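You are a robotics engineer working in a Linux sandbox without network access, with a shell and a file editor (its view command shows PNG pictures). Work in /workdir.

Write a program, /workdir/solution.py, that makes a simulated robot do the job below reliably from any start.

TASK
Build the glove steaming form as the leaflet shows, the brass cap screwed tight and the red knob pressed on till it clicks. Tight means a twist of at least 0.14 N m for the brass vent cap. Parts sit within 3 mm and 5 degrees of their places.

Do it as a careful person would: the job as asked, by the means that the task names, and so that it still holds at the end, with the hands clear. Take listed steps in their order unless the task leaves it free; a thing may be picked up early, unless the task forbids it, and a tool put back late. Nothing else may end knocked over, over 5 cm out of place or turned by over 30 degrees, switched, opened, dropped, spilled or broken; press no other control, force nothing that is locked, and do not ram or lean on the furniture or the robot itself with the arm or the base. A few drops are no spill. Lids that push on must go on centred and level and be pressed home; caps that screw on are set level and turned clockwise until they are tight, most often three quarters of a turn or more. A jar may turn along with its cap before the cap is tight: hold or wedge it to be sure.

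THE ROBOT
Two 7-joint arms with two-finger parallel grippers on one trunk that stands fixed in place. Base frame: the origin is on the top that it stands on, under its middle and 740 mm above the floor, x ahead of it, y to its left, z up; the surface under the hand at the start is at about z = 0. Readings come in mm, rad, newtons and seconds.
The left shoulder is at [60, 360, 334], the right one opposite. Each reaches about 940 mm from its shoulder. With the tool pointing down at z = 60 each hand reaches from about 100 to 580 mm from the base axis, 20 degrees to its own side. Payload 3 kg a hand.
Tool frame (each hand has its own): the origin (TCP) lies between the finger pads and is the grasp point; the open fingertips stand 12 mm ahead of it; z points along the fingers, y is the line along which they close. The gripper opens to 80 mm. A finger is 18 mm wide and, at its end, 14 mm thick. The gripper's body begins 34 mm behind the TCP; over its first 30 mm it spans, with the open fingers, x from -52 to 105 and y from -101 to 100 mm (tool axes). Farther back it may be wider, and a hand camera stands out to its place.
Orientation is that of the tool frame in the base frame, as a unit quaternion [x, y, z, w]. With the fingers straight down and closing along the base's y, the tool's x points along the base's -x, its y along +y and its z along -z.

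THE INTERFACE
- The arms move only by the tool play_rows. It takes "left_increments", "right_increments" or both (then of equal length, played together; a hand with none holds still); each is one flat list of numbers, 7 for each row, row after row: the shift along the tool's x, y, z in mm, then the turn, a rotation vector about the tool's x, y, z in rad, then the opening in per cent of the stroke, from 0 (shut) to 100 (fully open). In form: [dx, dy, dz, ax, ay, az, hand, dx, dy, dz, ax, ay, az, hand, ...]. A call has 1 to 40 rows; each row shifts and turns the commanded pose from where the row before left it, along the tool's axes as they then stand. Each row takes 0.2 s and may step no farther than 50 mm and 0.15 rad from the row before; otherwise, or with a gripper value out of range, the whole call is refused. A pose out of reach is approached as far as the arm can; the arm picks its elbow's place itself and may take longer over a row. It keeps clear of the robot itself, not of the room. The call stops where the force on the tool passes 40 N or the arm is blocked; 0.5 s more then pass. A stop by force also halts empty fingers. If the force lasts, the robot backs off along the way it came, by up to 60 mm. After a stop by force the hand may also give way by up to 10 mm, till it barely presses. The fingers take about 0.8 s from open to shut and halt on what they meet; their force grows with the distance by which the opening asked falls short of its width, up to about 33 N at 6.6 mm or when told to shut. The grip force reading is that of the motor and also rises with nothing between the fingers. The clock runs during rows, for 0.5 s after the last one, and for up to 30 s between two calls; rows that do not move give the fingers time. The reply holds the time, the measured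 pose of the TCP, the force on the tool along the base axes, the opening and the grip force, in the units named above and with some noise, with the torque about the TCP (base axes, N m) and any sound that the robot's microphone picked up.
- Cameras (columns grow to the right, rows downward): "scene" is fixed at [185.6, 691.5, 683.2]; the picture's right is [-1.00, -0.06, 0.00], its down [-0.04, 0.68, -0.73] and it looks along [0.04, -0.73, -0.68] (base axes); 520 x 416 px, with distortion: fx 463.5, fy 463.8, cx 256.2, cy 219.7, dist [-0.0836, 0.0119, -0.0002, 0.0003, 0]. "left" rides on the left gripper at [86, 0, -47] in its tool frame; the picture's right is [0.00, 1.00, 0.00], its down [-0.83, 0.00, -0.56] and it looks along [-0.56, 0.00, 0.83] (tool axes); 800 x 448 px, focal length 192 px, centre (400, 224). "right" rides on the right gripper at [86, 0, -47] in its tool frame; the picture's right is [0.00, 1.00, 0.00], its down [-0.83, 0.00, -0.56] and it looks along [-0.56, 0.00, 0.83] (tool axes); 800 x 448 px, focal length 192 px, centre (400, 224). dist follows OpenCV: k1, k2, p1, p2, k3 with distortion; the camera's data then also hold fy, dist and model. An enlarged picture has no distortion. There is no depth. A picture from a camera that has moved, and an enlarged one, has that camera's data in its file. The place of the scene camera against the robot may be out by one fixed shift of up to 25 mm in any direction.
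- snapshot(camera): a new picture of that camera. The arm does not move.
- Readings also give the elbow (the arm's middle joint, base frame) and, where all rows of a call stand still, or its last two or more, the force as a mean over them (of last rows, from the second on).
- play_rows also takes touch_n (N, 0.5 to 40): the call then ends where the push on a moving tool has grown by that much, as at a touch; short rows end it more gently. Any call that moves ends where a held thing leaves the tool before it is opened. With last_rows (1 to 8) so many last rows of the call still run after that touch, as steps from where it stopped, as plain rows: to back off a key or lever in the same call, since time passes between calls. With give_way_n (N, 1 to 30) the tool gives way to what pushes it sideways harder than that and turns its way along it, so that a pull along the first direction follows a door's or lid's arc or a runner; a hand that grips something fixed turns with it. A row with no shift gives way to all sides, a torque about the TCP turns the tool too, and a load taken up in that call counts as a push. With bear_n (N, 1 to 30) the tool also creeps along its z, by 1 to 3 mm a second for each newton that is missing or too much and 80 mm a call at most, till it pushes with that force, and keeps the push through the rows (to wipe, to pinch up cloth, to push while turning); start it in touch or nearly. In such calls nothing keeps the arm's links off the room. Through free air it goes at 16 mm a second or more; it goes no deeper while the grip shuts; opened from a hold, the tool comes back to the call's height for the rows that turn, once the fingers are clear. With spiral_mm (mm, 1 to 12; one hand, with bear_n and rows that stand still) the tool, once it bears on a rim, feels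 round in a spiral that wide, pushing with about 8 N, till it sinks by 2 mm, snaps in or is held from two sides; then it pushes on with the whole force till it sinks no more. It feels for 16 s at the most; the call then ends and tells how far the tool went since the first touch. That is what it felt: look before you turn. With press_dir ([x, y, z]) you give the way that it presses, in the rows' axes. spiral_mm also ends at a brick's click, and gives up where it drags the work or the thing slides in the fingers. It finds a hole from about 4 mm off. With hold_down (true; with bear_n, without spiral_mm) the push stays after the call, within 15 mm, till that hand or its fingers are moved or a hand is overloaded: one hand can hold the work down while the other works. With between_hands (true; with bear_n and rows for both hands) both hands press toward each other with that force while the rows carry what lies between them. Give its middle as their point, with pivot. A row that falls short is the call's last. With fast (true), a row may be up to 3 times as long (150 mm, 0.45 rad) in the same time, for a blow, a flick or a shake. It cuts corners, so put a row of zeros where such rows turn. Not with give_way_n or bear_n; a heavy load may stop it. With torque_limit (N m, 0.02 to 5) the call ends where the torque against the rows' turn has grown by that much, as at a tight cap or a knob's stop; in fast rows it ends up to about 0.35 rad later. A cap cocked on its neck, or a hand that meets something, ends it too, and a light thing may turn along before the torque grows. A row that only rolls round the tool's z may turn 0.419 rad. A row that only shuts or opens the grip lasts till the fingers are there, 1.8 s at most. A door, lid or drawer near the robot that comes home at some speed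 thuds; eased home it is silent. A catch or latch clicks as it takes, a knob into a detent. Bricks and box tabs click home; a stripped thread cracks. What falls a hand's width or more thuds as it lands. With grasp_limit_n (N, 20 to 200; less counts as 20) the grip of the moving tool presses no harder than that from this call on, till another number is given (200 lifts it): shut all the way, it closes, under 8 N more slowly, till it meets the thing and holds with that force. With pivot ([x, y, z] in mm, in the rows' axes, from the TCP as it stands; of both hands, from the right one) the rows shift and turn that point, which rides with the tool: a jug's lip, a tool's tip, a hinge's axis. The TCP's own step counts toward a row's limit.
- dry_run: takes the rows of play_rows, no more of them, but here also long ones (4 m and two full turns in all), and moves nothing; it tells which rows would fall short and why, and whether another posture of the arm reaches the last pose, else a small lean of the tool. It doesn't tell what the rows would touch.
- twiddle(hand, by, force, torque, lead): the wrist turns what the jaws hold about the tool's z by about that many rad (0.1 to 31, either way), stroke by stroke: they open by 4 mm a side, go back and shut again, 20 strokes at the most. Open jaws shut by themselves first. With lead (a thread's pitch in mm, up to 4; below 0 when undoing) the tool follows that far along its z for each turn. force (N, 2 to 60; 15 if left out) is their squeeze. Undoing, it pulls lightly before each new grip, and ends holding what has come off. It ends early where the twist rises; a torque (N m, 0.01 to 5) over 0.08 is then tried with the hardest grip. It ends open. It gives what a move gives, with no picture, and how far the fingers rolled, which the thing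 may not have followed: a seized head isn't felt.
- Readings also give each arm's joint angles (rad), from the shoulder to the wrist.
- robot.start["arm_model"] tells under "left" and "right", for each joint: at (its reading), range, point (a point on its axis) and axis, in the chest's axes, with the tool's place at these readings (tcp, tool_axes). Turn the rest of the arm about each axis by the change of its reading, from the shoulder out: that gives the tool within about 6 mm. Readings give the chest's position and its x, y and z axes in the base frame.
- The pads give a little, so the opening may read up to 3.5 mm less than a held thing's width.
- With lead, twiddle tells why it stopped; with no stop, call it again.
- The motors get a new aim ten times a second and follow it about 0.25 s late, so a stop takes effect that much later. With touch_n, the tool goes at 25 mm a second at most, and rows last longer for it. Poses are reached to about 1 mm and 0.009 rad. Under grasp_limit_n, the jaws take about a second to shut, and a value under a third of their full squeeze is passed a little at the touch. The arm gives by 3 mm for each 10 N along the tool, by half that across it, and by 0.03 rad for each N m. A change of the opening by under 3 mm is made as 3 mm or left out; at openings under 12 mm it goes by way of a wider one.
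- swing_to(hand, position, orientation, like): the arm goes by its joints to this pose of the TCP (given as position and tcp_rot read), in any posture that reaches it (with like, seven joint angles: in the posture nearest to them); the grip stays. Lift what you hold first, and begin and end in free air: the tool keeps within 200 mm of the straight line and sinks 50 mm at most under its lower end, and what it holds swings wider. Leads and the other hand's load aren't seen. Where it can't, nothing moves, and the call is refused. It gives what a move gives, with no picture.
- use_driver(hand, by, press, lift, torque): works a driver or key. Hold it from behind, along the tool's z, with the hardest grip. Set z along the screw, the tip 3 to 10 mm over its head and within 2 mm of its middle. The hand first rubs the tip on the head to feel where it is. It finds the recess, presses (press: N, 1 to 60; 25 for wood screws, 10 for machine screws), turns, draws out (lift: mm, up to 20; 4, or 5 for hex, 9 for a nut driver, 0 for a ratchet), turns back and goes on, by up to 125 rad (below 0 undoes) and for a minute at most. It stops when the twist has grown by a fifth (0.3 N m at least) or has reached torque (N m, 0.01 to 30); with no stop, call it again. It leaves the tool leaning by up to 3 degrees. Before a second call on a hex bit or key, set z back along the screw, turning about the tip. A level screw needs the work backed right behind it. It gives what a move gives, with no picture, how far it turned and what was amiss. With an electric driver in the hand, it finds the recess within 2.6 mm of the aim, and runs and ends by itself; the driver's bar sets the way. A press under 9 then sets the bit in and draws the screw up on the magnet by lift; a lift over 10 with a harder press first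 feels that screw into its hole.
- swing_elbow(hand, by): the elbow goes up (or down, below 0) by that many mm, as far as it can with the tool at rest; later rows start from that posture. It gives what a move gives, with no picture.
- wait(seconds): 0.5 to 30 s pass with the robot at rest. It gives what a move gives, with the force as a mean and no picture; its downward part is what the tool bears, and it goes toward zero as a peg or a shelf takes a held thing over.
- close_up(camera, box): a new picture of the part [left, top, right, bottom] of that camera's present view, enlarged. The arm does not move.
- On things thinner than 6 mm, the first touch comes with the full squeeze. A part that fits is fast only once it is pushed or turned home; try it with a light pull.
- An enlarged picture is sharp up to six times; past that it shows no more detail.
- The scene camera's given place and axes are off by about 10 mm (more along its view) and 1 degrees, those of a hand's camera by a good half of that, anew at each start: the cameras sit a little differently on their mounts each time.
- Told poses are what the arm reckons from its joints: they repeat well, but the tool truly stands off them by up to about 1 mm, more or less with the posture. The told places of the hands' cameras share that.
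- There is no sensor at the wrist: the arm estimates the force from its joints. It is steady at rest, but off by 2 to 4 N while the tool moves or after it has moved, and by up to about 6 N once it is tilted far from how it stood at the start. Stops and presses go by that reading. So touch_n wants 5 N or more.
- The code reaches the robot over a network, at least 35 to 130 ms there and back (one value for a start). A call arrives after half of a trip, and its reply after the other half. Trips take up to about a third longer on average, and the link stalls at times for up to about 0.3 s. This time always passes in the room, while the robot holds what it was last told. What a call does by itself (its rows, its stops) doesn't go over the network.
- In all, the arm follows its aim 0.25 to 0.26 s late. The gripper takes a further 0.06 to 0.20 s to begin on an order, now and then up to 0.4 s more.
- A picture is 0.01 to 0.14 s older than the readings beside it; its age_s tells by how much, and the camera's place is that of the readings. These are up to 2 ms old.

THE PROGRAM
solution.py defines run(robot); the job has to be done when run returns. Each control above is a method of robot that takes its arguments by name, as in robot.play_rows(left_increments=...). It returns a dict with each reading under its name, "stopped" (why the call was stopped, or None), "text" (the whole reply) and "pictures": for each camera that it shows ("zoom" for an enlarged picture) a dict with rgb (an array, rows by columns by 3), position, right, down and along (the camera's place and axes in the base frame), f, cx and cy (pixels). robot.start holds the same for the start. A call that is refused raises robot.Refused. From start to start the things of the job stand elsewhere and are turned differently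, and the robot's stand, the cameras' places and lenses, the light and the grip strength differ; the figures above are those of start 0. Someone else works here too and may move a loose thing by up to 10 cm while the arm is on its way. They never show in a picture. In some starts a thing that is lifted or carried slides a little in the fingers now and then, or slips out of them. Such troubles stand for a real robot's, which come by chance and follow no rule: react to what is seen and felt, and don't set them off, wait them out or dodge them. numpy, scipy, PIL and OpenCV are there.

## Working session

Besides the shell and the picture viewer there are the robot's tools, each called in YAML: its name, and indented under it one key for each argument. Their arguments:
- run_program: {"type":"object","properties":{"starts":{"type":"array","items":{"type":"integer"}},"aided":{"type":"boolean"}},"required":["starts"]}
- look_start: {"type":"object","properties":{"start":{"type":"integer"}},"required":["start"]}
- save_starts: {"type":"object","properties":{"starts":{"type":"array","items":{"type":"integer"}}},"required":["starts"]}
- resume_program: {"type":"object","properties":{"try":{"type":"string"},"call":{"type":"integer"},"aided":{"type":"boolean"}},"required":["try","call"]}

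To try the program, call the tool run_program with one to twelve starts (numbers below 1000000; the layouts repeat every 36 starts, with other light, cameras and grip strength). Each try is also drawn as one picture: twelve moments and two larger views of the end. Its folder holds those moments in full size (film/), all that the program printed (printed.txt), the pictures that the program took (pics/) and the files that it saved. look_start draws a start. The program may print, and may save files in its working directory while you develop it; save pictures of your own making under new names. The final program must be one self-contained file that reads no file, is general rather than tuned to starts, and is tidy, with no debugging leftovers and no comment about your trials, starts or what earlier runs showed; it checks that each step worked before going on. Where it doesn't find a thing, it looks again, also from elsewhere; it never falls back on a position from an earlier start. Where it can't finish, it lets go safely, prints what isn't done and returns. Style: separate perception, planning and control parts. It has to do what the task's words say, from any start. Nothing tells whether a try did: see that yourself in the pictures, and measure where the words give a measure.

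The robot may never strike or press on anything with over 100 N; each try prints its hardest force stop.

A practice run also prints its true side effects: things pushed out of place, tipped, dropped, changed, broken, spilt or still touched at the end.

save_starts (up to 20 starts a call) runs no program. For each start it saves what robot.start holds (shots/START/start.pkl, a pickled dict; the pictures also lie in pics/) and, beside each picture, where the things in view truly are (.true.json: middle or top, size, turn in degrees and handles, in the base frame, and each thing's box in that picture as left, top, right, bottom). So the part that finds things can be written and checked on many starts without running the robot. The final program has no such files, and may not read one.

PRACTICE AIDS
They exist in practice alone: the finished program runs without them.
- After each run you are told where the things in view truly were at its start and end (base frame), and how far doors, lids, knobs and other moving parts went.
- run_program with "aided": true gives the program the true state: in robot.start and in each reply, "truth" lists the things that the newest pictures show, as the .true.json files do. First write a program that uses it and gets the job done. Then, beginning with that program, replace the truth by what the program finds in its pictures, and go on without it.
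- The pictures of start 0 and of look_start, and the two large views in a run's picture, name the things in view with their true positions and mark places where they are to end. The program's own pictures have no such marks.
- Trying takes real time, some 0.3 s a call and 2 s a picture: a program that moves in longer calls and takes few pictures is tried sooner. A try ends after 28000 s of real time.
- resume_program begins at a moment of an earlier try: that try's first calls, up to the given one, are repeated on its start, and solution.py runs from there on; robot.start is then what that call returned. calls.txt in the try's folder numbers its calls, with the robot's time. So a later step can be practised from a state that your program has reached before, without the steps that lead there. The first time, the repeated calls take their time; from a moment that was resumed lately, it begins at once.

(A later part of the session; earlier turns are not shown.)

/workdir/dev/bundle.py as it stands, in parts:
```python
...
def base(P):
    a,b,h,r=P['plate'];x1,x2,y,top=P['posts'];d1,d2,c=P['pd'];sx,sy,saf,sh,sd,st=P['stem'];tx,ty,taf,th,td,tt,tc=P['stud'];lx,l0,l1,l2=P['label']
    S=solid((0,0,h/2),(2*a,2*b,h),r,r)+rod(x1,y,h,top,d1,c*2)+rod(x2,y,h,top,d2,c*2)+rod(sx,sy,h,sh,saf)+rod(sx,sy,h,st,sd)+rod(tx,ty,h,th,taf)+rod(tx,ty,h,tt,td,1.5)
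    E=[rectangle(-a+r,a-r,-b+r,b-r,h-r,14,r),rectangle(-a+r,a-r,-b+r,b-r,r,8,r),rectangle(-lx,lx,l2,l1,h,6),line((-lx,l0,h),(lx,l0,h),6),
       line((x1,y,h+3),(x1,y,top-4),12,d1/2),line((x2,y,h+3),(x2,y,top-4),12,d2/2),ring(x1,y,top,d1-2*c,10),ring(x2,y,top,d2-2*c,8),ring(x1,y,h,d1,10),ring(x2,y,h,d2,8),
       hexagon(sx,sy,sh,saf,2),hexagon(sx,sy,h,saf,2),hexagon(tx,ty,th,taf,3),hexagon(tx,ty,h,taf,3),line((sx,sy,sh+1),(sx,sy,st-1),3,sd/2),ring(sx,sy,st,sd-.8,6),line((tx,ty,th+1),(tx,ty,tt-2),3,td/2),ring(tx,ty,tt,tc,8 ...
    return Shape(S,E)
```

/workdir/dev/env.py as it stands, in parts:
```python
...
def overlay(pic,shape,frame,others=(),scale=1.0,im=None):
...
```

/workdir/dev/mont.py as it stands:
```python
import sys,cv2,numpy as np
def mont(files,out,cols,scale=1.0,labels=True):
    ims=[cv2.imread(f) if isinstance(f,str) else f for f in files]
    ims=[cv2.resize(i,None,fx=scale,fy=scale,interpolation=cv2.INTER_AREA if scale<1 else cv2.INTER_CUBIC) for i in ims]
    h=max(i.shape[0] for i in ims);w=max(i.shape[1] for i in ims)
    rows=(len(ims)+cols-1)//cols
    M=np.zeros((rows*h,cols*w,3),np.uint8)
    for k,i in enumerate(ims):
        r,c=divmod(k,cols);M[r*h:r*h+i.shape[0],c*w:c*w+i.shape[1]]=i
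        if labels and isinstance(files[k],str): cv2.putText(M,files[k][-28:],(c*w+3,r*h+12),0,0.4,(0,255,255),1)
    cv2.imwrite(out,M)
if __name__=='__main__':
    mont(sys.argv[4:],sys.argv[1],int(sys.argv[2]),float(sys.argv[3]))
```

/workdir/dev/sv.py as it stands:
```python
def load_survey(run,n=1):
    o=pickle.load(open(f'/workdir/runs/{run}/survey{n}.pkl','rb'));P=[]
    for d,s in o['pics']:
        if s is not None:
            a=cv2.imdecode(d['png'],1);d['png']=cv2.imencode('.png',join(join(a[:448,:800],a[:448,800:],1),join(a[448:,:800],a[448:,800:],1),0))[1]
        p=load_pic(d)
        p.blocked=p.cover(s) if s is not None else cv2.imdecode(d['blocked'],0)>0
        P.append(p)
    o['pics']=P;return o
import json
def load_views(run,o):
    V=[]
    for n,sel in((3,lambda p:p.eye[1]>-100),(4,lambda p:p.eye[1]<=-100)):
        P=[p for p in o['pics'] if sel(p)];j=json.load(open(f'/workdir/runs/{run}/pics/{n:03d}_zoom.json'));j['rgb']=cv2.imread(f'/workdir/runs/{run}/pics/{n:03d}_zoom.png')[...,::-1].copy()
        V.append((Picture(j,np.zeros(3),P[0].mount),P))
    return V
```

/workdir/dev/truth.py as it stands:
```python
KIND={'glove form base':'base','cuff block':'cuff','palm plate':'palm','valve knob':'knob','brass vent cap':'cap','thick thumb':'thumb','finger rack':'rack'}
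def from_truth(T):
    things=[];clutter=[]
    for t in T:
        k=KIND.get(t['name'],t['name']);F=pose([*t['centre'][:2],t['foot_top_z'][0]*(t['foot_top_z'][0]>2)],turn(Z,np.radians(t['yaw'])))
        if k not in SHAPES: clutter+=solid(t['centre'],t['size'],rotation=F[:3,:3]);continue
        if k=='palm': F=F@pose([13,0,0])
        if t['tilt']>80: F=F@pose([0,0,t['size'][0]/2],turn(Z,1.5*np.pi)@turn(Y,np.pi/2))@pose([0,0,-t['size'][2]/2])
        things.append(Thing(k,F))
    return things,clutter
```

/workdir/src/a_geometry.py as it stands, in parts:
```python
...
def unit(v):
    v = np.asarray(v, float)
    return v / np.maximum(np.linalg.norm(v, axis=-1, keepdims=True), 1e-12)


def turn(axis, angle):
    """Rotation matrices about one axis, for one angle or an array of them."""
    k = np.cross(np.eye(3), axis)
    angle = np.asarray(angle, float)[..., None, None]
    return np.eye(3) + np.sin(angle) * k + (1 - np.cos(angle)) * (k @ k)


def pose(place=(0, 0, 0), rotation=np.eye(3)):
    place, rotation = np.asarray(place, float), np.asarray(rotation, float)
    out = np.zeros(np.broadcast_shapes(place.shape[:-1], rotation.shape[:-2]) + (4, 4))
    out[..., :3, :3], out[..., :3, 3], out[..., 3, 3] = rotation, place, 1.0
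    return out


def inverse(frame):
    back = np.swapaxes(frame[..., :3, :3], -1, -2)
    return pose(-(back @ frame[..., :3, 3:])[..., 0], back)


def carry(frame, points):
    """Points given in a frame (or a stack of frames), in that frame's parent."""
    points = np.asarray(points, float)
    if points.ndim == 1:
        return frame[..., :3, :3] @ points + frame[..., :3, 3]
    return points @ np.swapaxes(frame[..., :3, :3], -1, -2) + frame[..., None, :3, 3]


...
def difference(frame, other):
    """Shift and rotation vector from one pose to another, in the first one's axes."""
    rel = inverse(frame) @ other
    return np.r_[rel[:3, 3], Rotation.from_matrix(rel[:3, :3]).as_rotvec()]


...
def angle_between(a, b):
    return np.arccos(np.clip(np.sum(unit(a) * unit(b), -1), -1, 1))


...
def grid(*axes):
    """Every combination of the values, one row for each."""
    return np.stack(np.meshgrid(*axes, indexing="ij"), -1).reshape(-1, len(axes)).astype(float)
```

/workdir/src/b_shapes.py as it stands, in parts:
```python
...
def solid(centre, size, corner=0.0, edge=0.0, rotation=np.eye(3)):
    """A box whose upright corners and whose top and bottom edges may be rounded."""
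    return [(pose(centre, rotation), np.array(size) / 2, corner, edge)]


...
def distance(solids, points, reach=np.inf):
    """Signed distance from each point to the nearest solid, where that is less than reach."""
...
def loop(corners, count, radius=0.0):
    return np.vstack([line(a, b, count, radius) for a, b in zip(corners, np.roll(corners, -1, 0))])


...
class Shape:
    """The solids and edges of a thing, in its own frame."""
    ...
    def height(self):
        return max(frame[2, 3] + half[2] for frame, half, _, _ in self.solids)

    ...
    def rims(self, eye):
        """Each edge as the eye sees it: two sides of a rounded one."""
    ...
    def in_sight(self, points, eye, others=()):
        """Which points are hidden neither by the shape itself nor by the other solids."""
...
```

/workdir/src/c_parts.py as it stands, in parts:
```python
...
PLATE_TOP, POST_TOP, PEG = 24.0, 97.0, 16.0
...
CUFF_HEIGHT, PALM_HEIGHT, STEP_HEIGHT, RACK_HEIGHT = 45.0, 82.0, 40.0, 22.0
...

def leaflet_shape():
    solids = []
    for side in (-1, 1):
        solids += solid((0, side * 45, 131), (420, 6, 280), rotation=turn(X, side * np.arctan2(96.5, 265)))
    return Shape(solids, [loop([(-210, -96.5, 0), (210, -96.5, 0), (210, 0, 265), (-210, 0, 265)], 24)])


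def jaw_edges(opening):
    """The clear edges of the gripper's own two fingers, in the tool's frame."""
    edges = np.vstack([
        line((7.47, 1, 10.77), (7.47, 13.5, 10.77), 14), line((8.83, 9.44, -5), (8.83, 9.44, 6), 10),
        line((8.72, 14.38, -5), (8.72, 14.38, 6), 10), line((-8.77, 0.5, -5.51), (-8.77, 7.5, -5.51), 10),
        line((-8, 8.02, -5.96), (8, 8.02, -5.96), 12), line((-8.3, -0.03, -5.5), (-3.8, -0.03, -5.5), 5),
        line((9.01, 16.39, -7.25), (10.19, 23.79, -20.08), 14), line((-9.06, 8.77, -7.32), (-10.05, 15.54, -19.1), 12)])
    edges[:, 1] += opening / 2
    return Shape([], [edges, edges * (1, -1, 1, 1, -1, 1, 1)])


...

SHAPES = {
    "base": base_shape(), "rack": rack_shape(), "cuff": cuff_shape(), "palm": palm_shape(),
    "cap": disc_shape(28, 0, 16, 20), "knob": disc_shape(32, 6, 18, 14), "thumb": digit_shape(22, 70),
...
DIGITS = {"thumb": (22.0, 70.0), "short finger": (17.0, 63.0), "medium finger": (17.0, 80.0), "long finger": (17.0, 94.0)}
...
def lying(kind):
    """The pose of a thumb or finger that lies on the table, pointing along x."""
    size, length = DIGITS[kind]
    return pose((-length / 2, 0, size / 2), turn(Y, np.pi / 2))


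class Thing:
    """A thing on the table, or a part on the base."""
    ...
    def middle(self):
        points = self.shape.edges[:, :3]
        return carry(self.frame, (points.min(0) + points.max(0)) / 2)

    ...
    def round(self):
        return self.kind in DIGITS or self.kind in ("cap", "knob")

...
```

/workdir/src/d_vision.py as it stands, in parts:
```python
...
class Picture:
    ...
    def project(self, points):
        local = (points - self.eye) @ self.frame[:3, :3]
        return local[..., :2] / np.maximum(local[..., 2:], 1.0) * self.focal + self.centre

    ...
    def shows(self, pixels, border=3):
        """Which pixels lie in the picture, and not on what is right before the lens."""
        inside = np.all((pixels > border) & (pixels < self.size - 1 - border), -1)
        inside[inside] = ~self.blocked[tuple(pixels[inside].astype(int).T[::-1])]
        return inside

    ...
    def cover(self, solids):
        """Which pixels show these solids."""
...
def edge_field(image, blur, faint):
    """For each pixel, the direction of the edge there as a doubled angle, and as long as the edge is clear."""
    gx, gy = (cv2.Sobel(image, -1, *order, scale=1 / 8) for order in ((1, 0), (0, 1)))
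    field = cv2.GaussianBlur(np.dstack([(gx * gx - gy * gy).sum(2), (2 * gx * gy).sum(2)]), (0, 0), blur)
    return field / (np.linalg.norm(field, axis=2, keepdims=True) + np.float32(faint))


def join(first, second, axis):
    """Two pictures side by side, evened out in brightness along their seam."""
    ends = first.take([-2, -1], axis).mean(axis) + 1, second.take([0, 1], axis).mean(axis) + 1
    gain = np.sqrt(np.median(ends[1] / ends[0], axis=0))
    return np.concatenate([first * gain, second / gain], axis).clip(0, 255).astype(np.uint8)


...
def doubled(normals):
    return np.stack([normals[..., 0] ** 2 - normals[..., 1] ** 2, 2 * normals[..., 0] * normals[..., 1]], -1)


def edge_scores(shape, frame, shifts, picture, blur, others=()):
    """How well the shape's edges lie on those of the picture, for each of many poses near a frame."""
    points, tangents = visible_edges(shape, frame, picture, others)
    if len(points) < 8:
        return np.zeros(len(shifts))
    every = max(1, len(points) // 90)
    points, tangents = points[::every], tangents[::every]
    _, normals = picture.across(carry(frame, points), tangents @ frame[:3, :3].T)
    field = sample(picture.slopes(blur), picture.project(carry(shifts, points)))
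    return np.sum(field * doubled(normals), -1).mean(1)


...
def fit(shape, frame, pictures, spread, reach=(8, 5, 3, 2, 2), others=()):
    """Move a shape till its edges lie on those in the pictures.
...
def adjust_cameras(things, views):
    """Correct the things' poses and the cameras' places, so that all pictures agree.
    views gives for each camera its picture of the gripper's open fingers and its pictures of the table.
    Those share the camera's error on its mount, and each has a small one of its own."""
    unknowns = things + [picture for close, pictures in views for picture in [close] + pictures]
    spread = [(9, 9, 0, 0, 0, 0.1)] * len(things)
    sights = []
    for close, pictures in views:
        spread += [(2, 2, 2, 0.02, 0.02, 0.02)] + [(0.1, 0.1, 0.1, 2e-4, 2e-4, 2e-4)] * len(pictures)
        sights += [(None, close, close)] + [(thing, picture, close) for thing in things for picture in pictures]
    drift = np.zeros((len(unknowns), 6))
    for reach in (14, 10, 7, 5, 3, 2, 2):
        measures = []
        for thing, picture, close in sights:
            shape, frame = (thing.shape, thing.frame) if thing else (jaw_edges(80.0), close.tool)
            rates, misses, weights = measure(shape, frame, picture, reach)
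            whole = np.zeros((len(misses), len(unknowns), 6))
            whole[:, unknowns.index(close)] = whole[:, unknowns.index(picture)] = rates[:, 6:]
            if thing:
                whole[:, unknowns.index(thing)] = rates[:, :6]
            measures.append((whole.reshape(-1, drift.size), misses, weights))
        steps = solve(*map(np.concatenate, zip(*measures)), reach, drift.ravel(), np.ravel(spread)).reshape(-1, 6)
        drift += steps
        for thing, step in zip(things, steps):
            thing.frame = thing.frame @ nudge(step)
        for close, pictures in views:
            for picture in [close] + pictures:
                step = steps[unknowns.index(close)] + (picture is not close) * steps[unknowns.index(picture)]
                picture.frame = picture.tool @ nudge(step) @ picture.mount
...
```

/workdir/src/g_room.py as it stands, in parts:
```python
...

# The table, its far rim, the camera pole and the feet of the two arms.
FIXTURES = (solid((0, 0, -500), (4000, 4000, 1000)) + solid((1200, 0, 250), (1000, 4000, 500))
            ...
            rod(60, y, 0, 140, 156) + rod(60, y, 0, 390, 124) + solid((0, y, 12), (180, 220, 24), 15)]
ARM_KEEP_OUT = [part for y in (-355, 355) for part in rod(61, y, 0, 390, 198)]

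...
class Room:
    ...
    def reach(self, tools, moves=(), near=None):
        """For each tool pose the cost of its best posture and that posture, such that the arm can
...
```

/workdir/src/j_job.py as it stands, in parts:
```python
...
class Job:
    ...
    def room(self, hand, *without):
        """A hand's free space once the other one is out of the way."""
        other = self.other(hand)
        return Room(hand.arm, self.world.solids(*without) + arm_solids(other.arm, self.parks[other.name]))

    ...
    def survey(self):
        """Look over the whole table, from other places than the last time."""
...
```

```bash
cd /workdir; export OMP_NUM_THREADS=1 OPENBLAS_NUM_THREADS=1; python - <<'E'
p='src/g_room.py';s=open(p).read()
a=s.index("# The table, its far rim");b=s.index("ARM_KEEP_OUT")
s=s[:a]+'''# The table, its far rim and the camera pole; and how far the robot keeps its hands from the feet of its arms.
FIXTURES = solid((0, 0, -500), (4000, 4000, 1000)) + solid((1200, 0, 250), (1000, 4000, 500)) + POLE
'''+s[b:]
open(p,'w').write(s)
p='src/c_parts.py';s=open(p).read()
s=s.replace('''SHAPES = {
''','''# What of the robot stands on the table: the camera pole and the feet of the two arms.
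POLE = (rod(0, 0, 0, 45, 110) + solid((-5, 0, 60), (90, 60, 50), 15) + solid((-16, 0, 92), (188, 54, 16), 6)
        + solid((-98, 0, 477), (64, 64, 800), 32, rotation=turn(Y, -0.22)))
ARM_FEET = [part for y in (-360, 360) for part in
            rod(60, y, 0, 140, 156) + rod(60, y, 0, 390, 124) + solid((0, y, 12), (180, 220, 24), 15)]

SHAPES = {
''')
open(p,'w').write(s)
E
cat > src/e_world.py <<'E'


# =============================================================================
# Perception: what is where on the table
# =============================================================================

CELL, CORNER, MAP_SIZE = 2.0, np.array([-20.0, -860.0]), (340, 800)        # the map of the table, in cells along x and y
CLEAR = 0.5                 # the share of a thing's edges that has to show for it to count as seen
TINTS = {"cap": "brass", "knob": "red", **dict.fromkeys(DIGITS, "grey")}

# Before the table has been seen: as high as the leaflet and the parts may stand. After that: what no picture shows.
UNSEEN = solid((530, 0, 135), (420, 1500, 270)) + solid((300, 0, 55), (640, 1500, 110))
CLUTTER_HEIGHT = 45.0
FAR_SIDE = solid((660, 0, CLUTTER_HEIGHT / 2), (100, 1700, CLUTTER_HEIGHT))


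class Stance:
    """A way that a kind of thing rests on the table, and how to search for it: by its outline at one height,
    at each of some turns (degrees). The doubts are the other poses that the same outline may stand for."""

    def __init__(self, kind, height, turns=(0,), doubts=(np.eye(4),), rest=np.eye(4)):
        self.kind, self.height, self.turns, self.doubts, self.rest = kind, height, np.radians(turns), doubts, rest


EITHER_WAY = pose(rotation=turn(Z, [0, np.pi]))
STANCES = [
    Stance("base", 22, range(0, 180, 4), EITHER_WAY), Stance("rack", RACK_HEIGHT, range(0, 180, 3)),
    Stance("leaflet", 0, np.arange(-135, -44, 1.5), pose(grid(range(-42, 43, 7), [0], [0]))),
    Stance("cuff", CUFF_HEIGHT, range(0, 180, 10), EITHER_WAY), Stance("palm", PALM_HEIGHT, range(0, 180, 6), EITHER_WAY),
    Stance("cap", 15), Stance("knob", 17),
    *(Stance(kind, length - size / 2) for kind, (size, length) in DIGITS.items()),
    *(Stance(kind, size / 2, range(0, 360, 10), rest=lying(kind)) for kind, (size, _) in DIGITS.items()),
]


def to_table(cells):
    return CORNER + CELL * np.asarray(cells, float)


def square(size):
    return np.ones((int(size / CELL) | 1,) * 2, np.uint8)


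class Survey:
    """Pictures of the whole table, laid onto level planes to search for things of a known shape."""

    def __init__(self, pictures):
        self.pictures, self._fields = pictures, {}
        self.hues = [self._hues(picture) for picture in pictures]
        self.green = [self._green(hues) for hues in self.hues]
        self.bare = np.max([self._from_above(picture, green & ~picture.blocked, 0.0)
                            for picture, green in zip(pictures, self.green)], 0)
        self.top = np.zeros_like(self.bare)
        wide = cv2.morphologyEx(self.bare, cv2.MORPH_OPEN, square(50))
        if wide.any():
            cv2.fillConvexPoly(self.top, cv2.convexHull(cv2.findNonZero(wide)), 1)

    @staticmethod
    def _hues(picture):
        """How green, how warm and how light each pixel is."""
        red, green, blue = cv2.split(np.log(cv2.GaussianBlur(picture.rgb.astype(np.float32), (0, 0), 1.2) + 8))
        return np.dstack([green - (red + blue) / 2, (red - blue) / 2, green / 5])

    @staticmethod
    def _green(hues):
        """Which pixels have the table's colour."""
        some = hues[::8, ::8].reshape(-1, 3)
        some = some[np.abs(some[:, 1]) < 0.25]
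        green, warm, _ = np.median(some[some[:, 0] >= np.percentile(some[:, 0], 60)], 0)
        return np.hypot(np.minimum(hues[..., 0] - green, 0), hues[..., 1] - warm) < 0.45 * green

    @staticmethod
    def _from_above(picture, image, height):
        """What goes with a picture's pixels, laid onto the map at a height."""
        cells = grid((100, 200), (300, 500))
        pixels = picture.project(np.c_[to_table(cells), np.full(4, height)])
        warp = cv2.getPerspectiveTransform(cells.astype(np.float32), pixels.astype(np.float32))
        return cv2.warpPerspective(image.astype(np.uint8) if image.dtype == bool else image, warp, MAP_SIZE,
                                   flags=cv2.INTER_LINEAR | cv2.WARP_INVERSE_MAP)

    def _field(self, height):
        """The edges at a height, as the pictures agree on them."""
        if height not in self._fields:
            total, views = 0.0, 0.5
            for picture, hues in zip(self.pictures, self.hues):
                seen = cv2.erode(self._from_above(picture, ~picture.blocked, height), square(14))[..., None]
                total, views = total + seen * edge_field(self._from_above(picture, hues, height), 0.5, 4e-4), views + seen
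            self._fields[height] = (total / views).astype(np.float32)
        return self._fields[height]

    def guesses(self, stance, count):
        """The poses on the table at which the outline of a stance shows best."""
        shape, eye = SHAPES[stance.kind].at(stance.rest), 1e4 * Z
        points, tangents = shape.rims(eye)
        keep = (np.abs(points[:, 2] - stance.height) < 5) & (np.abs(tangents[:, 2]) < 0.3) & shape.in_sight(points, eye)
        points, normals = points[keep], unit(np.cross(tangents[keep], Z))
        span = np.linalg.norm(points[:, :2], axis=1).max()
        coarse = int(span / 60) + 1
        cell, half = CELL * coarse, int(span / CELL / coarse) + 2
        field = cv2.GaussianBlur(self._field(stance.height), (0, 0), 0.7 * coarse)[::coarse, ::coarse]
        best, angles = np.zeros(field.shape[:2], np.float32), np.zeros(field.shape[:2])
        for angle in stance.turns:
            columns, rows = np.round((points @ turn(Z, angle).T)[:, :2] / cell).astype(int).T + half
            kernel = np.zeros((2 * half + 1, 2 * half + 1, 2), np.float32)
            np.add.at(kernel, (rows, columns), doubled(normals @ turn(Z, angle).T))
            score = sum(cv2.filter2D(field[..., k], -1, kernel[..., k], borderType=cv2.BORDER_CONSTANT) for k in (0, 1))
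            angles[score > best] = angle
            best = np.maximum(best, score)
        best *= cv2.dilate(self.top, square(max(span, 20)))[::coarse, ::coarse]
        for _ in range(count):
            spot = cv2.minMaxLoc(best)[3]
            cv2.circle(best, spot, int(0.5 * span / cell) + 2, 0, -1)
            yield pose((*to_table(np.multiply(spot, coarse)), 0), turn(Z, angles[spot[::-1]]))

    def tint(self, point):
        """The colour that a point has in most pictures."""
        tints = ["unseen"]
        for picture, hues, table in zip(self.pictures, self.hues, self.green):
            pixel = picture.project(point[None])
            if picture.shows(pixel)[0]:
                spot = tuple(pixel[0, ::-1].astype(int))
                green, warm, _ = hues[spot]
                tints.insert(0, "table" if table[spot] else "red" if green < -0.22 else "brass" if warm > 0.25 else "grey")
        return max(tints, key=lambda tint: tints.count(tint) - 0.5 * (tint in ("table", "unseen")))

    def check(self, stance, guess, others, shape=None):
        """The thing that fits the pictures near a guess, and the share of its edges that shows."""
        shape, turning = (shape or SHAPES[stance.kind]).at(stance.rest), 0.05 * (len(stance.turns) > 1)
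        found = max((fit(shape, guess @ doubt, self.pictures, (4, 4, 0, 0, 0, turning), (7, 4, 2), others) for doubt in stance.doubts),
                    key=lambda found: found.share)
        thing = Thing(stance.kind, found.frame @ stance.rest)
        tint = self.tint(np.r_[thing.middle[:2], stance.height + stance.rest[2, 3] * thing.upright])
        return found.share * (found.count > 15) * (tint == TINTS.get(stance.kind, tint)), thing

    def clutter(self, known):
        """Boxes around whatever else lies on the table."""
        views = sum(cv2.erode(self._from_above(picture, ~picture.cover(known) & ~picture.blocked, 0.0), square(16))
                    for picture in self.pictures)
        unknown = cv2.morphologyEx(self.top * (views > 0) * (1 - self.bare), cv2.MORPH_OPEN, square(20))
        boxes = []
        for column, row, columns, rows, _ in cv2.connectedComponentsWithStats(unknown)[2][1:]:
            low, high = to_table((column, row)) - 4, to_table((column + columns, row + rows)) + 4
            high[0] = high[0] if high[0] < 530 else 700
            boxes += solid((*(low + high) / 2, CLUTTER_HEIGHT / 2), (*(high - low), CLUTTER_HEIGHT), 15)
        return boxes

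    def spots(self):
        """Places well inside the table's edges, and in easy reach."""
        spots = grid(np.arange(200, 480, 20), np.arange(-460, 461, 20), [15])
        columns, rows = ((spots[:, :2] - CORNER) / CELL).astype(int).T
        return spots[cv2.erode(self.top, square(140))[rows, columns] > 0]


class World:
    """The loose things, the parts that sit on the base, and whatever else is in the way."""

    def __init__(self):
        self.loose, self.mounted, self.clutter, self.base, self.spots = [], [], UNSEEN, None, None

    def solids(self, *without):
        things = self.loose + self.mounted + ([self.base] if self.base else [])
        return self.clutter + [part for thing in things if thing not in without for part in thing.solids]

    def form(self):
        """The base with its parts, as one shape."""
        shape = SHAPES["base"]
        for part in self.mounted:
            shape = shape + part.shape.at(inverse(self.base.frame) @ part.frame)
        return shape

    def move_base(self, frame):
        self.base = self.base or Thing("base", frame)
        for part in self.mounted:
            part.frame = frame @ inverse(self.base.frame) @ part.frame
        self.base.frame = frame

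    def update(self, survey, wanted):
        """Find the base, the rack, the leaflet and the wanted parts; returns which of the first three are missing."""
        self.loose, missing = [], []
        for stance in STANCES[:3]:
            shape = self.form() if stance.kind == "base" else None
            share, thing = max((survey.check(stance, guess, (), shape) for guess in survey.guesses(stance, 2)), key=lambda pair: pair[0])
            if share < 0.8 * CLEAR:
                missing.append(stance.kind)
            elif shape:
                self.move_base(thing.frame)
            else:
                self.loose.append(thing)
        self.clutter = POLE + ARM_FEET
        self._add_parts(survey, list(wanted))
        self.clutter, self.spots = UNSEEN if "leaflet" in missing else FAR_SIDE + survey.clutter(self.solids()), survey.spots()
        return missing

    def _add_parts(self, survey, wanted):
        """Take the clearest of all parts that seem to be there, as long as they are wanted and have room."""
        racks, others = [thing for thing in self.loose if thing.kind == "rack"], self.solids()
        guesses = [(stance, guess) for stance in STANCES if stance.kind in wanted for guess in survey.guesses(stance, 6)]
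        guesses += [(Stance(kind, length - size / 2, rest=pose((0, 0, RACK_HEIGHT - PEG))), rack.frame @ pose((x, 0, 0)))
                    for rack in racks for x in RACK_HOLES for kind, (size, length) in DIGITS.items() if kind in wanted]
        found = [survey.check(stance, guess, others) for stance, guess in guesses
                 if self._has_room(Thing(stance.kind, guess @ stance.rest))]
        for share, thing in sorted(found, key=lambda pair: -pair[0]):
            if share > CLEAR and thing.kind in wanted and self._has_room(thing):
                wanted.remove(thing.kind)
                self.loose.append(thing)

    def _has_room(self, thing):
        core = carry(thing.frame, np.vstack([thing.shape.edges[::6, :3] * (0.5, 0.5, 1), [frame[:3, 3] for frame, *_ in thing.shape.solids]]))
        in_rack = thing.upright and thing.frame[2, 3] > 1
        return distance(self.solids(), core[core[:, 2] > in_rack * (RACK_HEIGHT + 4)], 5.0).min() > 0
E
cat > dev/t_up.py <<'E'
exec(open('/workdir/dev/env.py').read());exec(open('/workdir/dev/sv.py').read());exec(open('/workdir/dev/truth.py').read())
_chk=Survey.check;LOG=[]
def chk(*a): r=_chk(*a);LOG.append(r);return r
Survey.check=chk
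ims=[]
for arg in sys.argv[1:]:
    run,_,n=arg.partition(':');n=int(n or 1)
    o=load_survey(run,n);T,C=from_truth(o['truth']);w=World();t0=time.time()
    if o['base'] is not None: w.base=Thing('base',o['base']);w.mounted=[Thing(*m) for m in o['mounted']]
    if not o.get('adjusted'):
        w.update(Survey(o['pics']),[k for k in o['wanted'] if k not in DIGITS]);adjust_cameras([w.base]+[t for t in w.loose if t.kind!='leaflet'],load_views(run,o) if n==1 else [])  if n==1 else 0
    LOG.clear();S=Survey(o['pics']);miss=w.update(S,o['wanted']);out=[]
    sh={id(t):s for s,t in LOG}
    for t in w.loose+[w.base]:
        c=[x for x in T if x.kind==t.kind];e=min([np.linalg.norm(x.middle-t.middle) for x in c],default=-1)
        a=min([np.degrees(angle_between(x.frame[:3,2*t.round],t.frame[:3,2*t.round])) for x in c],default=0)
        out.append(f"{t.kind[:3]} {sh.get(id(t),0)*100:.0f}"+(f" e{e:.0f}" if e>2 or e<0 else '')+(f" a{a:.0f}" if a>2 and t.kind!='rack' else ''))
    left=list(o['wanted'])
    for t in w.loose:
        if t.kind in left: left.remove(t.kind)
    far=[(round(s,2),t.kind[:3],t.upright) for s,t in LOG if s>.4 and t.kind not in('base','rack','leaflet') and all(np.linalg.norm(t.middle-u.middle)>1 for u in w.loose)]
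    print(arg[4:],' '.join(out),'MISSING' if miss+left else '',miss+left or '',sorted(far)[::-1][:2],f'{time.time()-t0:.0f}s')
    im=cv2.cvtColor((S.bare*100+S.top*60).T.copy(),cv2.COLOR_GRAY2BGR)
    for col,sol in(((0,0,255),w.clutter),((0,255,255),C),((0,255,0),[s for t in w.loose+[w.base] for s in t.solids])):
        for f,h,_,_ in sol: cv2.polylines(im,[cv2.convexHull(((carry(f,grid(*zip(-h,h)))[:,:2]-CORNER)/CELL)[:,::-1].astype(np.int32))],True,col,1)
    ims.append(cv2.resize(im,None,fx=.6,fy=.6,interpolation=cv2.INTER_AREA))
mont(ims,'dev/m.png',4)
E
python dev/t_up.py 022_start2 023_start5{,:2,:3} 024_start{0,1,3,4,6,7,8,9}
```

```text
start2 rac 89 lea 54 e10 cuf 99 cap 95 kno 90 lon 83 med 82 sho 81 pal 79 thu 78 med 76 bas 0   [(np.float64(0.67), 'sho', np.True_), (np.float64(0.65), 'sho', np.True_)] 10s
start5 rac 93 lea 67 cuf 99 cap 92 kno 85 med 82 lon 81 pal 80 sho 69 med 65 thu 59 bas 0   [(np.float64(0.64), 'sho', np.True_), (np.float64(0.62), 'sho', np.True_)] 11s
start5:2 rac 85 lea 59 e3 med 83 lon 78 pal 75 e3 sho 74 med 69 thu 62 bas 0 e2   [(np.float64(0.77), 'med', np.False_), (np.float64(0.73), 'lon', np.False_)] 9s
start5:3 rac 75 lea 71 lon 65 med 54 bas 0 MISSING ['short finger', 'medium finger'] [(np.float64(0.73), 'lon', np.False_), (np.float64(0.52), 'sho', np.True_)] 7s
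start0 rac 88 lea 47 cuf 97 cap 90 med 87 kno 86 lon 84 pal 83 sho 82 thu 80 med 62 bas 0   [(np.float64(0.72), 'med', np.True_), (np.float64(0.65), 'sho', np.True_)] 11s
start1 rac 92 cuf 97 cap 91 kno 90 lon 85 med 81 pal 80 thu 78 med 77 sho 69 bas 0 MISSING ['leaflet'] [(np.float64(0.68), 'sho', np.True_), (np.float64(0.67), 'med', np.True_)] 10s
start3 rac 87 lea 68 e4 cuf 94 cap 87 pal 84 med 84 thu 83 lon 82 sho 81 med 79 kno 78 bas 0   [(np.float64(0.72), 'sho', np.True_), (np.float64(0.63), 'med', np.True_)] 10s
start4 rac 91 lea 59 e4 cuf 97 med 93 lon 91 med 87 cap 85 sho 85 thu 79 pal 78 kno 77 bas 0   [(np.float64(0.71), 'sho', np.True_), (np.float64(0.68), 'med', np.True_)] 11s
start6 rac 94 lea 82 e3 cuf 98 med 91 cap 88 kno 85 med 82 lon 80 sho 76 pal 75 thu 64 bas 0   [(np.float64(0.78), 'med', np.False_), (np.float64(0.77), 'sho', np.False_)] 13s
start7 rac 91 lea 64 e14 cuf 100 cap 92 kno 89 thu 88 pal 86 med 80 lon 79 med 75 sho 70 bas 0   [(np.float64(0.64), 'sho', np.True_), (np.float64(0.64), 'med', np.True_)] 13s
start8 rac 88 lea 62 e4 cuf 98 lon 98 med 91 cap 89 sho 87 thu 85 kno 83 med 80 pal 78 bas 0   [(np.float64(0.78), 'med', np.True_), (np.float64(0.71), 'sho', np.True_)] 12s
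start9 rac 71 lea 72 med 80 lon 80 med 77 e3 cap 76 sho 75 e3 kno 75 e2 cuf 69 pal 63 thu 55 a4 bas 0   [(np.float64(0.69), 'sho', np.True_), (np.float64(0.68), 'sho', np.True_)] 12s
```

View /workdir/dev/m.png

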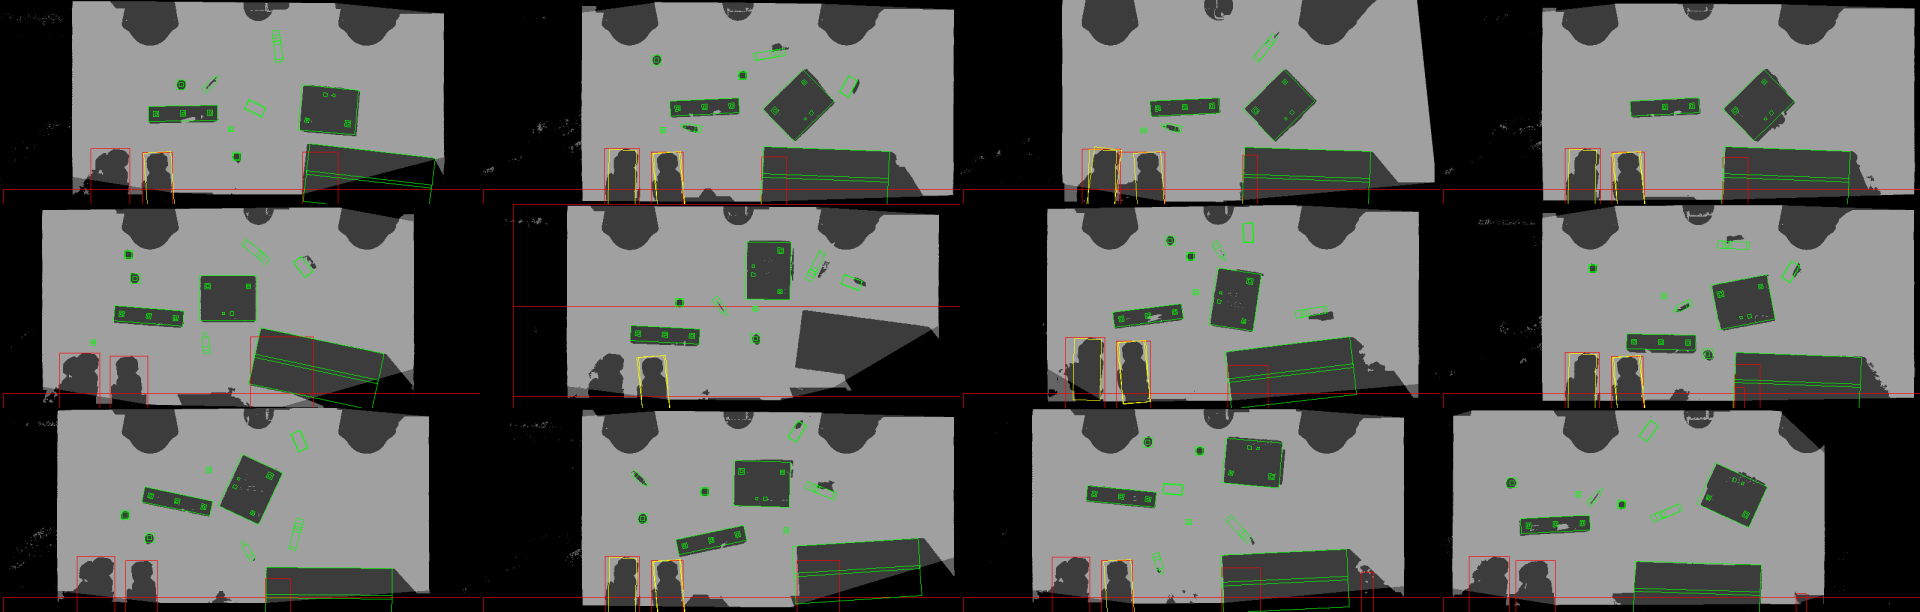

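```bash
cd /workdir; export OMP_NUM_THREADS=1 OPENBLAS_NUM_THREADS=1; cat > dev/t_ov2.py <<'E'
exec(open('/workdir/dev/env.py').read());exec(open('/workdir/dev/sv.py').read());exec(open('/workdir/dev/truth.py').read())
ims=[]
for run,n,k in (('024_start1',1,0),('024_start1',1,2),('023_start5',3,0),('023_start5',3,2)):
    o=load_survey(run,n);T,_=from_truth(o['truth'])
    if n==1: adjust_cameras([Thing(t.kind,t.frame) for t in T if t.kind in('base','rack','cuff','palm')],load_views(run,o))
    else: print(o['wanted'],[m[0] for m in o['mounted']],[(t.kind,t.middle) for t in T if t.kind in DIGITS])
    p=o['pics'][k];im=None
    for t in T:
        if t.kind=='leaflet' or t.kind in DIGITS: im=overlay(p,t.shape,t.frame,scale=.6,im=im)
    ims.append(im)
mont(ims,'dev/m.png',2)
E
python dev/t_ov2.py
```

```text
['short finger', 'medium finger', 'medium finger', 'long finger'] ['cap', 'knob', 'cuff', 'palm', 'thumb'] [('medium finger', array([ 342. , -201. ,   41.9])), ('long finger', array([333. , -21. ,  48.9])), ('medium finger', array([ 337. , -111. ,   41.9])), ('short finger', array([ 415. , -250. ,   27.4])), ('thumb', array([330.  , 273.  , 122.65]))]
['short finger', 'medium finger', 'medium finger', 'long finger'] ['cap', 'knob', 'cuff', 'palm', 'thumb'] [('medium finger', array([ 342. , -201. ,   41.9])), ('long finger', array([333. , -21. ,  48.9])), ('medium finger', array([ 337. , -111. ,   41.9])), ('short finger', array([ 415. , -250. ,   27.4])), ('thumb', array([330.  , 273.  , 122.65]))]
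```

View /workdir/dev/m.png

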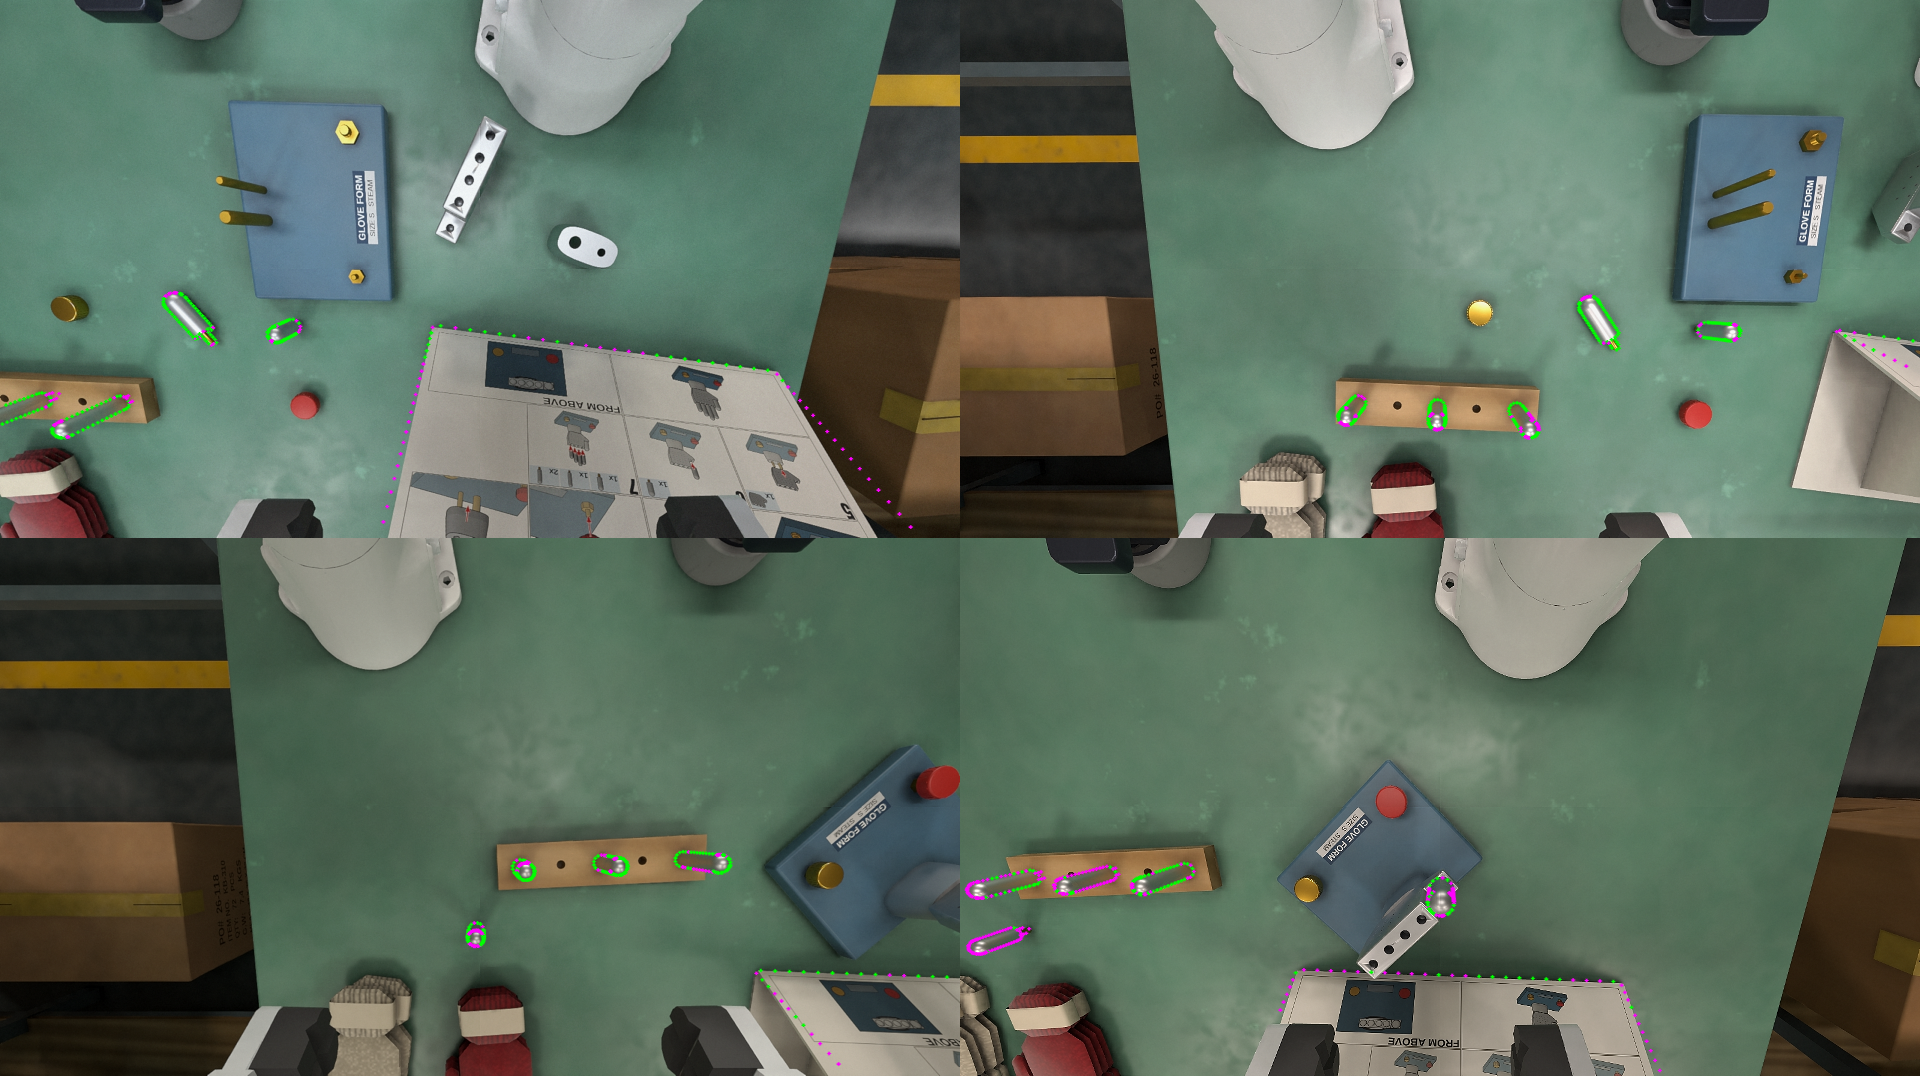

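```bash
cd /workdir; export OMP_NUM_THREADS=1 OPENBLAS_NUM_THREADS=1; cat > dev/t_lf.py <<'E'
exec(open('/workdir/dev/env.py').read());exec(open('/workdir/dev/sv.py').read());exec(open('/workdir/dev/truth.py').read())
D=[]
for run in ('024_start1','024_start7','024_start0','022_start2'):
    o=load_survey(run,1);T,_=from_truth(o['truth']);adjust_cameras([Thing(t.kind,t.frame) for t in T if t.kind in('base','rack','cuff','palm')],load_views(run,o))
    D.append((o['pics'],[t for t in T if t.kind=='leaflet'][0].frame))
for z0 in (0,2):
  for ay in range(0,70,6):
    sh=Shape([],[loop([(-210,-96.5,z0),(210,-96.5,z0),(210,ay,265),(-210,ay,265)],24)])
    F=[fit(sh,f,P,(2,2,0,0,0,.01),(5,3,2)) for P,f in D]
    print(z0,ay,np.array([f.share for f in F]),np.array([difference(d[1],f.frame)[1] for d,f in zip(D,F)]))
E
python dev/t_lf.py | sort -t'[' -k2 | tail -8
```

```text
0 48 [0.64 0.78 0.62 0.63] [0.17 2.81 0.92 1.22]
2 60 [0.65 0.7  0.73 0.82] [0.38 2.28 0.58 0.78]
0 60 [0.65 0.73 0.66 0.61] [0.73 2.87 1.02 1.26]
2 42 [0.66 0.86 0.73 0.89] [0.29 2.27 0.59 0.75]
2 66 [0.67 0.72 0.65 0.79] [0.45 2.26 0.59 0.79]
0 54 [0.69 0.71 0.65 0.72] [0.13 2.89 0.37 1.28]
2 48 [0.72 0.79 0.77 0.88] [0.24 2.18 0.54 0.76]
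2 54 [0.75 0.8  0.72 0.88] [0.11 2.22 0.11 0.84]
```

```bash
cd /workdir; export OMP_NUM_THREADS=1 OPENBLAS_NUM_THREADS=1; python - <<'E'
p='src/c_parts.py';s=open(p).read()
a=s.index('def leaflet_shape');b=s.index('def jaw_edges')
s=s[:a]+'''def leaflet_shape():
    """A folded card that stands like a tent, its printed side toward -y."""
    ridge, solids = np.array([0, 50.0, 265.0]), solid((0, 0, 1), (420, 193, 2))
    for foot in (-96.5 * Y, 96.5 * Y):
        side = ridge - foot
        solids += solid(foot + side / 2, (420, 6, np.linalg.norm(side)), rotation=turn(X, -np.arctan2(side[1], side[2])))
    return Shape(solids, [loop([(-210, -96.5, 2), (210, -96.5, 2), ridge + 210 * X, ridge - 210 * X], 24)])


'''+s[b:]
open(p,'w').write(s)
p='src/d_vision.py';s=open(p).read()
s=s.replace('''    drift = np.zeros((len(unknowns), 6))
    for reach in (14, 10, 7, 5, 3, 2, 2):
''','''    drift = np.zeros((len(unknowns), 6))
    scene = Shape([], [thing.shape.at(thing.frame).edges for thing in things])
    scene.solids = [part for thing in things for part in thing.solids]
    turns = np.radians(grid(np.arange(-1, 1.1, 0.2), np.arange(-1, 1.1, 0.2), np.arange(-0.9, 1, 0.3)))
    for picture in (picture for _, pictures in views for picture in pictures):
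        turned = picture.frame @ pose(rotation=Rotation.from_rotvec(turns).as_matrix())
        best = turned[edge_scores(scene, np.eye(4), picture.frame @ inverse(turned), picture, 2.0, count=250).argmax()]
        drift[unknowns.index(picture)] = difference(picture.tool, best @ inverse(picture.mount))
        picture.frame = best
    for reach in (7, 5, 3, 2, 2):
''')
s=s.replace("def edge_scores(shape, frame, shifts, picture, blur, others=()):","def edge_scores(shape, frame, shifts, picture, blur, others=(), count=90):").replace("len(points) // 90","len(points) // count")
open(p,'w').write(s)
p='src/e_world.py';s=open(p).read()
s=s.replace('''        thing = Thing(stance.kind, found.frame @ stance.rest)
''','''        thing = Thing(stance.kind, found.frame @ stance.rest)
        if thing.kind in DIGITS:        # only their round tips tell them apart
            tip = Shape(thing.shape.solids, [thing.shape.edges[thing.shape.edges[:, 2] >= stance_tip(thing.kind)]])
            found.share = (found.share + fit(tip, thing.frame, self.pictures, np.zeros(6), (2,), others).share) / 2
''').replace("stance_tip(thing.kind)","thing.shape.edges[:, 2].max()")
open(p,'w').write(s)
p='dev/t_up.py';s=open(p).read()
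s=s.replace("load_views(run,o) if n==1 else [])  if n==1 else 0","load_views(run,o))").replace("(round(s,2),t.kind[:3],t.upright)","f'{s:.2f}{t.kind[:3]}{int(t.upright)}'").replace("sh.get(id(t),0)","sh.get(id(t),max([s for s,x in LOG if x.kind=='base']))")
open(p,'w').write(s)
E
python dev/t_up.py 022_start2 023_start5{,:2,:3} 024_start{0,1,3,4,6,7,8,9}
```

```text
Traceback (most recent call last):
  File "/workdir/dev/t_up.py", line 11, in <module>
    w.update(Survey(o['pics']),[k for k in o['wanted'] if k not in DIGITS]);adjust_cameras([w.base]+[t for t in w.loose if t.kind!='leaflet'],load_views(run,o))
    ~~~~~~~~^^^^^^^^^^^^^^^^^^^^^^^^^^^^^^^^^^^^^^^^^^^^^^^^^^^^^^^^^^^^^^^
  File "/workdir/src/e_world.py", line 185, in update
    share, thing = max((survey.check(stance, guess, (), shape) for guess in survey.guesses(stance, 2)), key=lambda pair: pair[0])
                   ~~~^^^^^^^^^^^^^^^^^^^^^^^^^^^^^^^^^^^^^^^^^^^^^^^^^^^^^^^^^^^^^^^^^^^^^^^^^^^^^^^^^^^^^^^^^^^^^^^^^^^^^^^^^^^
  File "/workdir/src/e_world.py", line 185, in <genexpr>
    share, thing = max((survey.check(stance, guess, (), shape) for guess in survey.guesses(stance, 2)), key=lambda pair: pair[0])
                                                                            ~~~~~~~~~~~~~~^^^^^^^^^^^
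  File "/workdir/src/e_world.py", line 97, in guesses
    span = np.linalg.norm(points[:, :2], axis=1).max()
ValueError: zero-size array to reduction operation maximum which has no identity
```

```bash
cd /workdir; export OMP_NUM_THREADS=1 OPENBLAS_NUM_THREADS=1; python - <<'E'
p='src/c_parts.py';s=open(p).read()
s=s.replace('''        side = ridge - foot
        solids += solid(foot + side / 2, (420, 6, np.linalg.norm(side)), rotation=turn(X, -np.arctan2(side[1], side[2])))
''','''        side = ridge - foot
        solids += solid(foot * 0.98 + side / 2, (420, 4, np.linalg.norm(side)), rotation=turn(X, -np.arctan2(side[1], side[2])))
''')
open(p,'w').write(s)
E
python dev/t_up.py 022_start2 023_start5{,:2,:3} 024_start{0,1,3,4,6,7,8,9}
```

```text
start2 rac 89 lea 87 cuf 99 cap 95 kno 90 med 80 lon 80 pal 79 sho 78 thu 76 med 71 bas 88   ['0.60sho1', '0.56sho1'] 11s
start5 rac 93 lea 89 cuf 99 cap 92 kno 83 med 80 pal 80 lon 79 sho 63 med 62 thu 58 bas 90   ['0.77lon0', '0.55sho1'] 12s
start5:2 rac 89 lea 83 med 80 pal 78 lon 75 sho 73 med 69 thu 64 bas 62   ['0.78med0', '0.77sho0'] 12s
start5:3 rac 93 lea 87 lon 83 med 80 sho 71 med 60 bas 77   ['0.69lon0', '0.68med0'] 9s
start0 rac 88 lea 82 cuf 97 cap 88 kno 86 med 83 pal 83 sho 82 lon 82 thu 76 med 52 bas 91   ['0.66med1', '0.57sho1'] 15s
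start1 rac 92 lea 70 cuf 97 cap 92 kno 90 pal 81 lon 80 med 76 thu 74 med 71 sho 64 bas 90   ['0.58sho1', '0.55med1'] 13s
start3 rac 86 lea 85 cuf 94 cap 87 pal 85 thu 83 med 80 sho 79 kno 78 lon 78 med 73 bas 88   ['0.65sho1', '0.53med1'] 14s
start4 rac 91 lea 80 e3 cuf 97 med 91 lon 90 med 83 cap 83 sho 82 thu 79 pal 78 kno 77 bas 91   ['0.69lon0', '0.68med0'] 14s
start6 rac 94 lea 63 e10 cuf 98 med 90 cap 88 kno 84 med 79 lon 76 pal 75 sho 68 thu 60 bas 90   ['0.71med0', '0.66med0'] 13s
start7 rac 91 lea 79 e2 cuf 100 thu 93 cap 92 kno 88 pal 86 med 76 lon 73 med 70 sho 64 bas 93   ['0.55sho1', '0.54med1'] 13s
start8 rac 87 lea 80 cuf 98 lon 97 cap 89 med 89 thu 88 sho 85 kno 83 pal 78 med 75 bas 90   ['0.74med1', '0.65sho1'] 13s
start9 rac 70 lea 72 e7 lon 77 cap 76 med 75 kno 74 e2 med 71 e3 sho 71 e3 cuf 69 pal 63 thu 61 a4 bas 89   ['0.59sho1', '0.58sho1'] 14s
```

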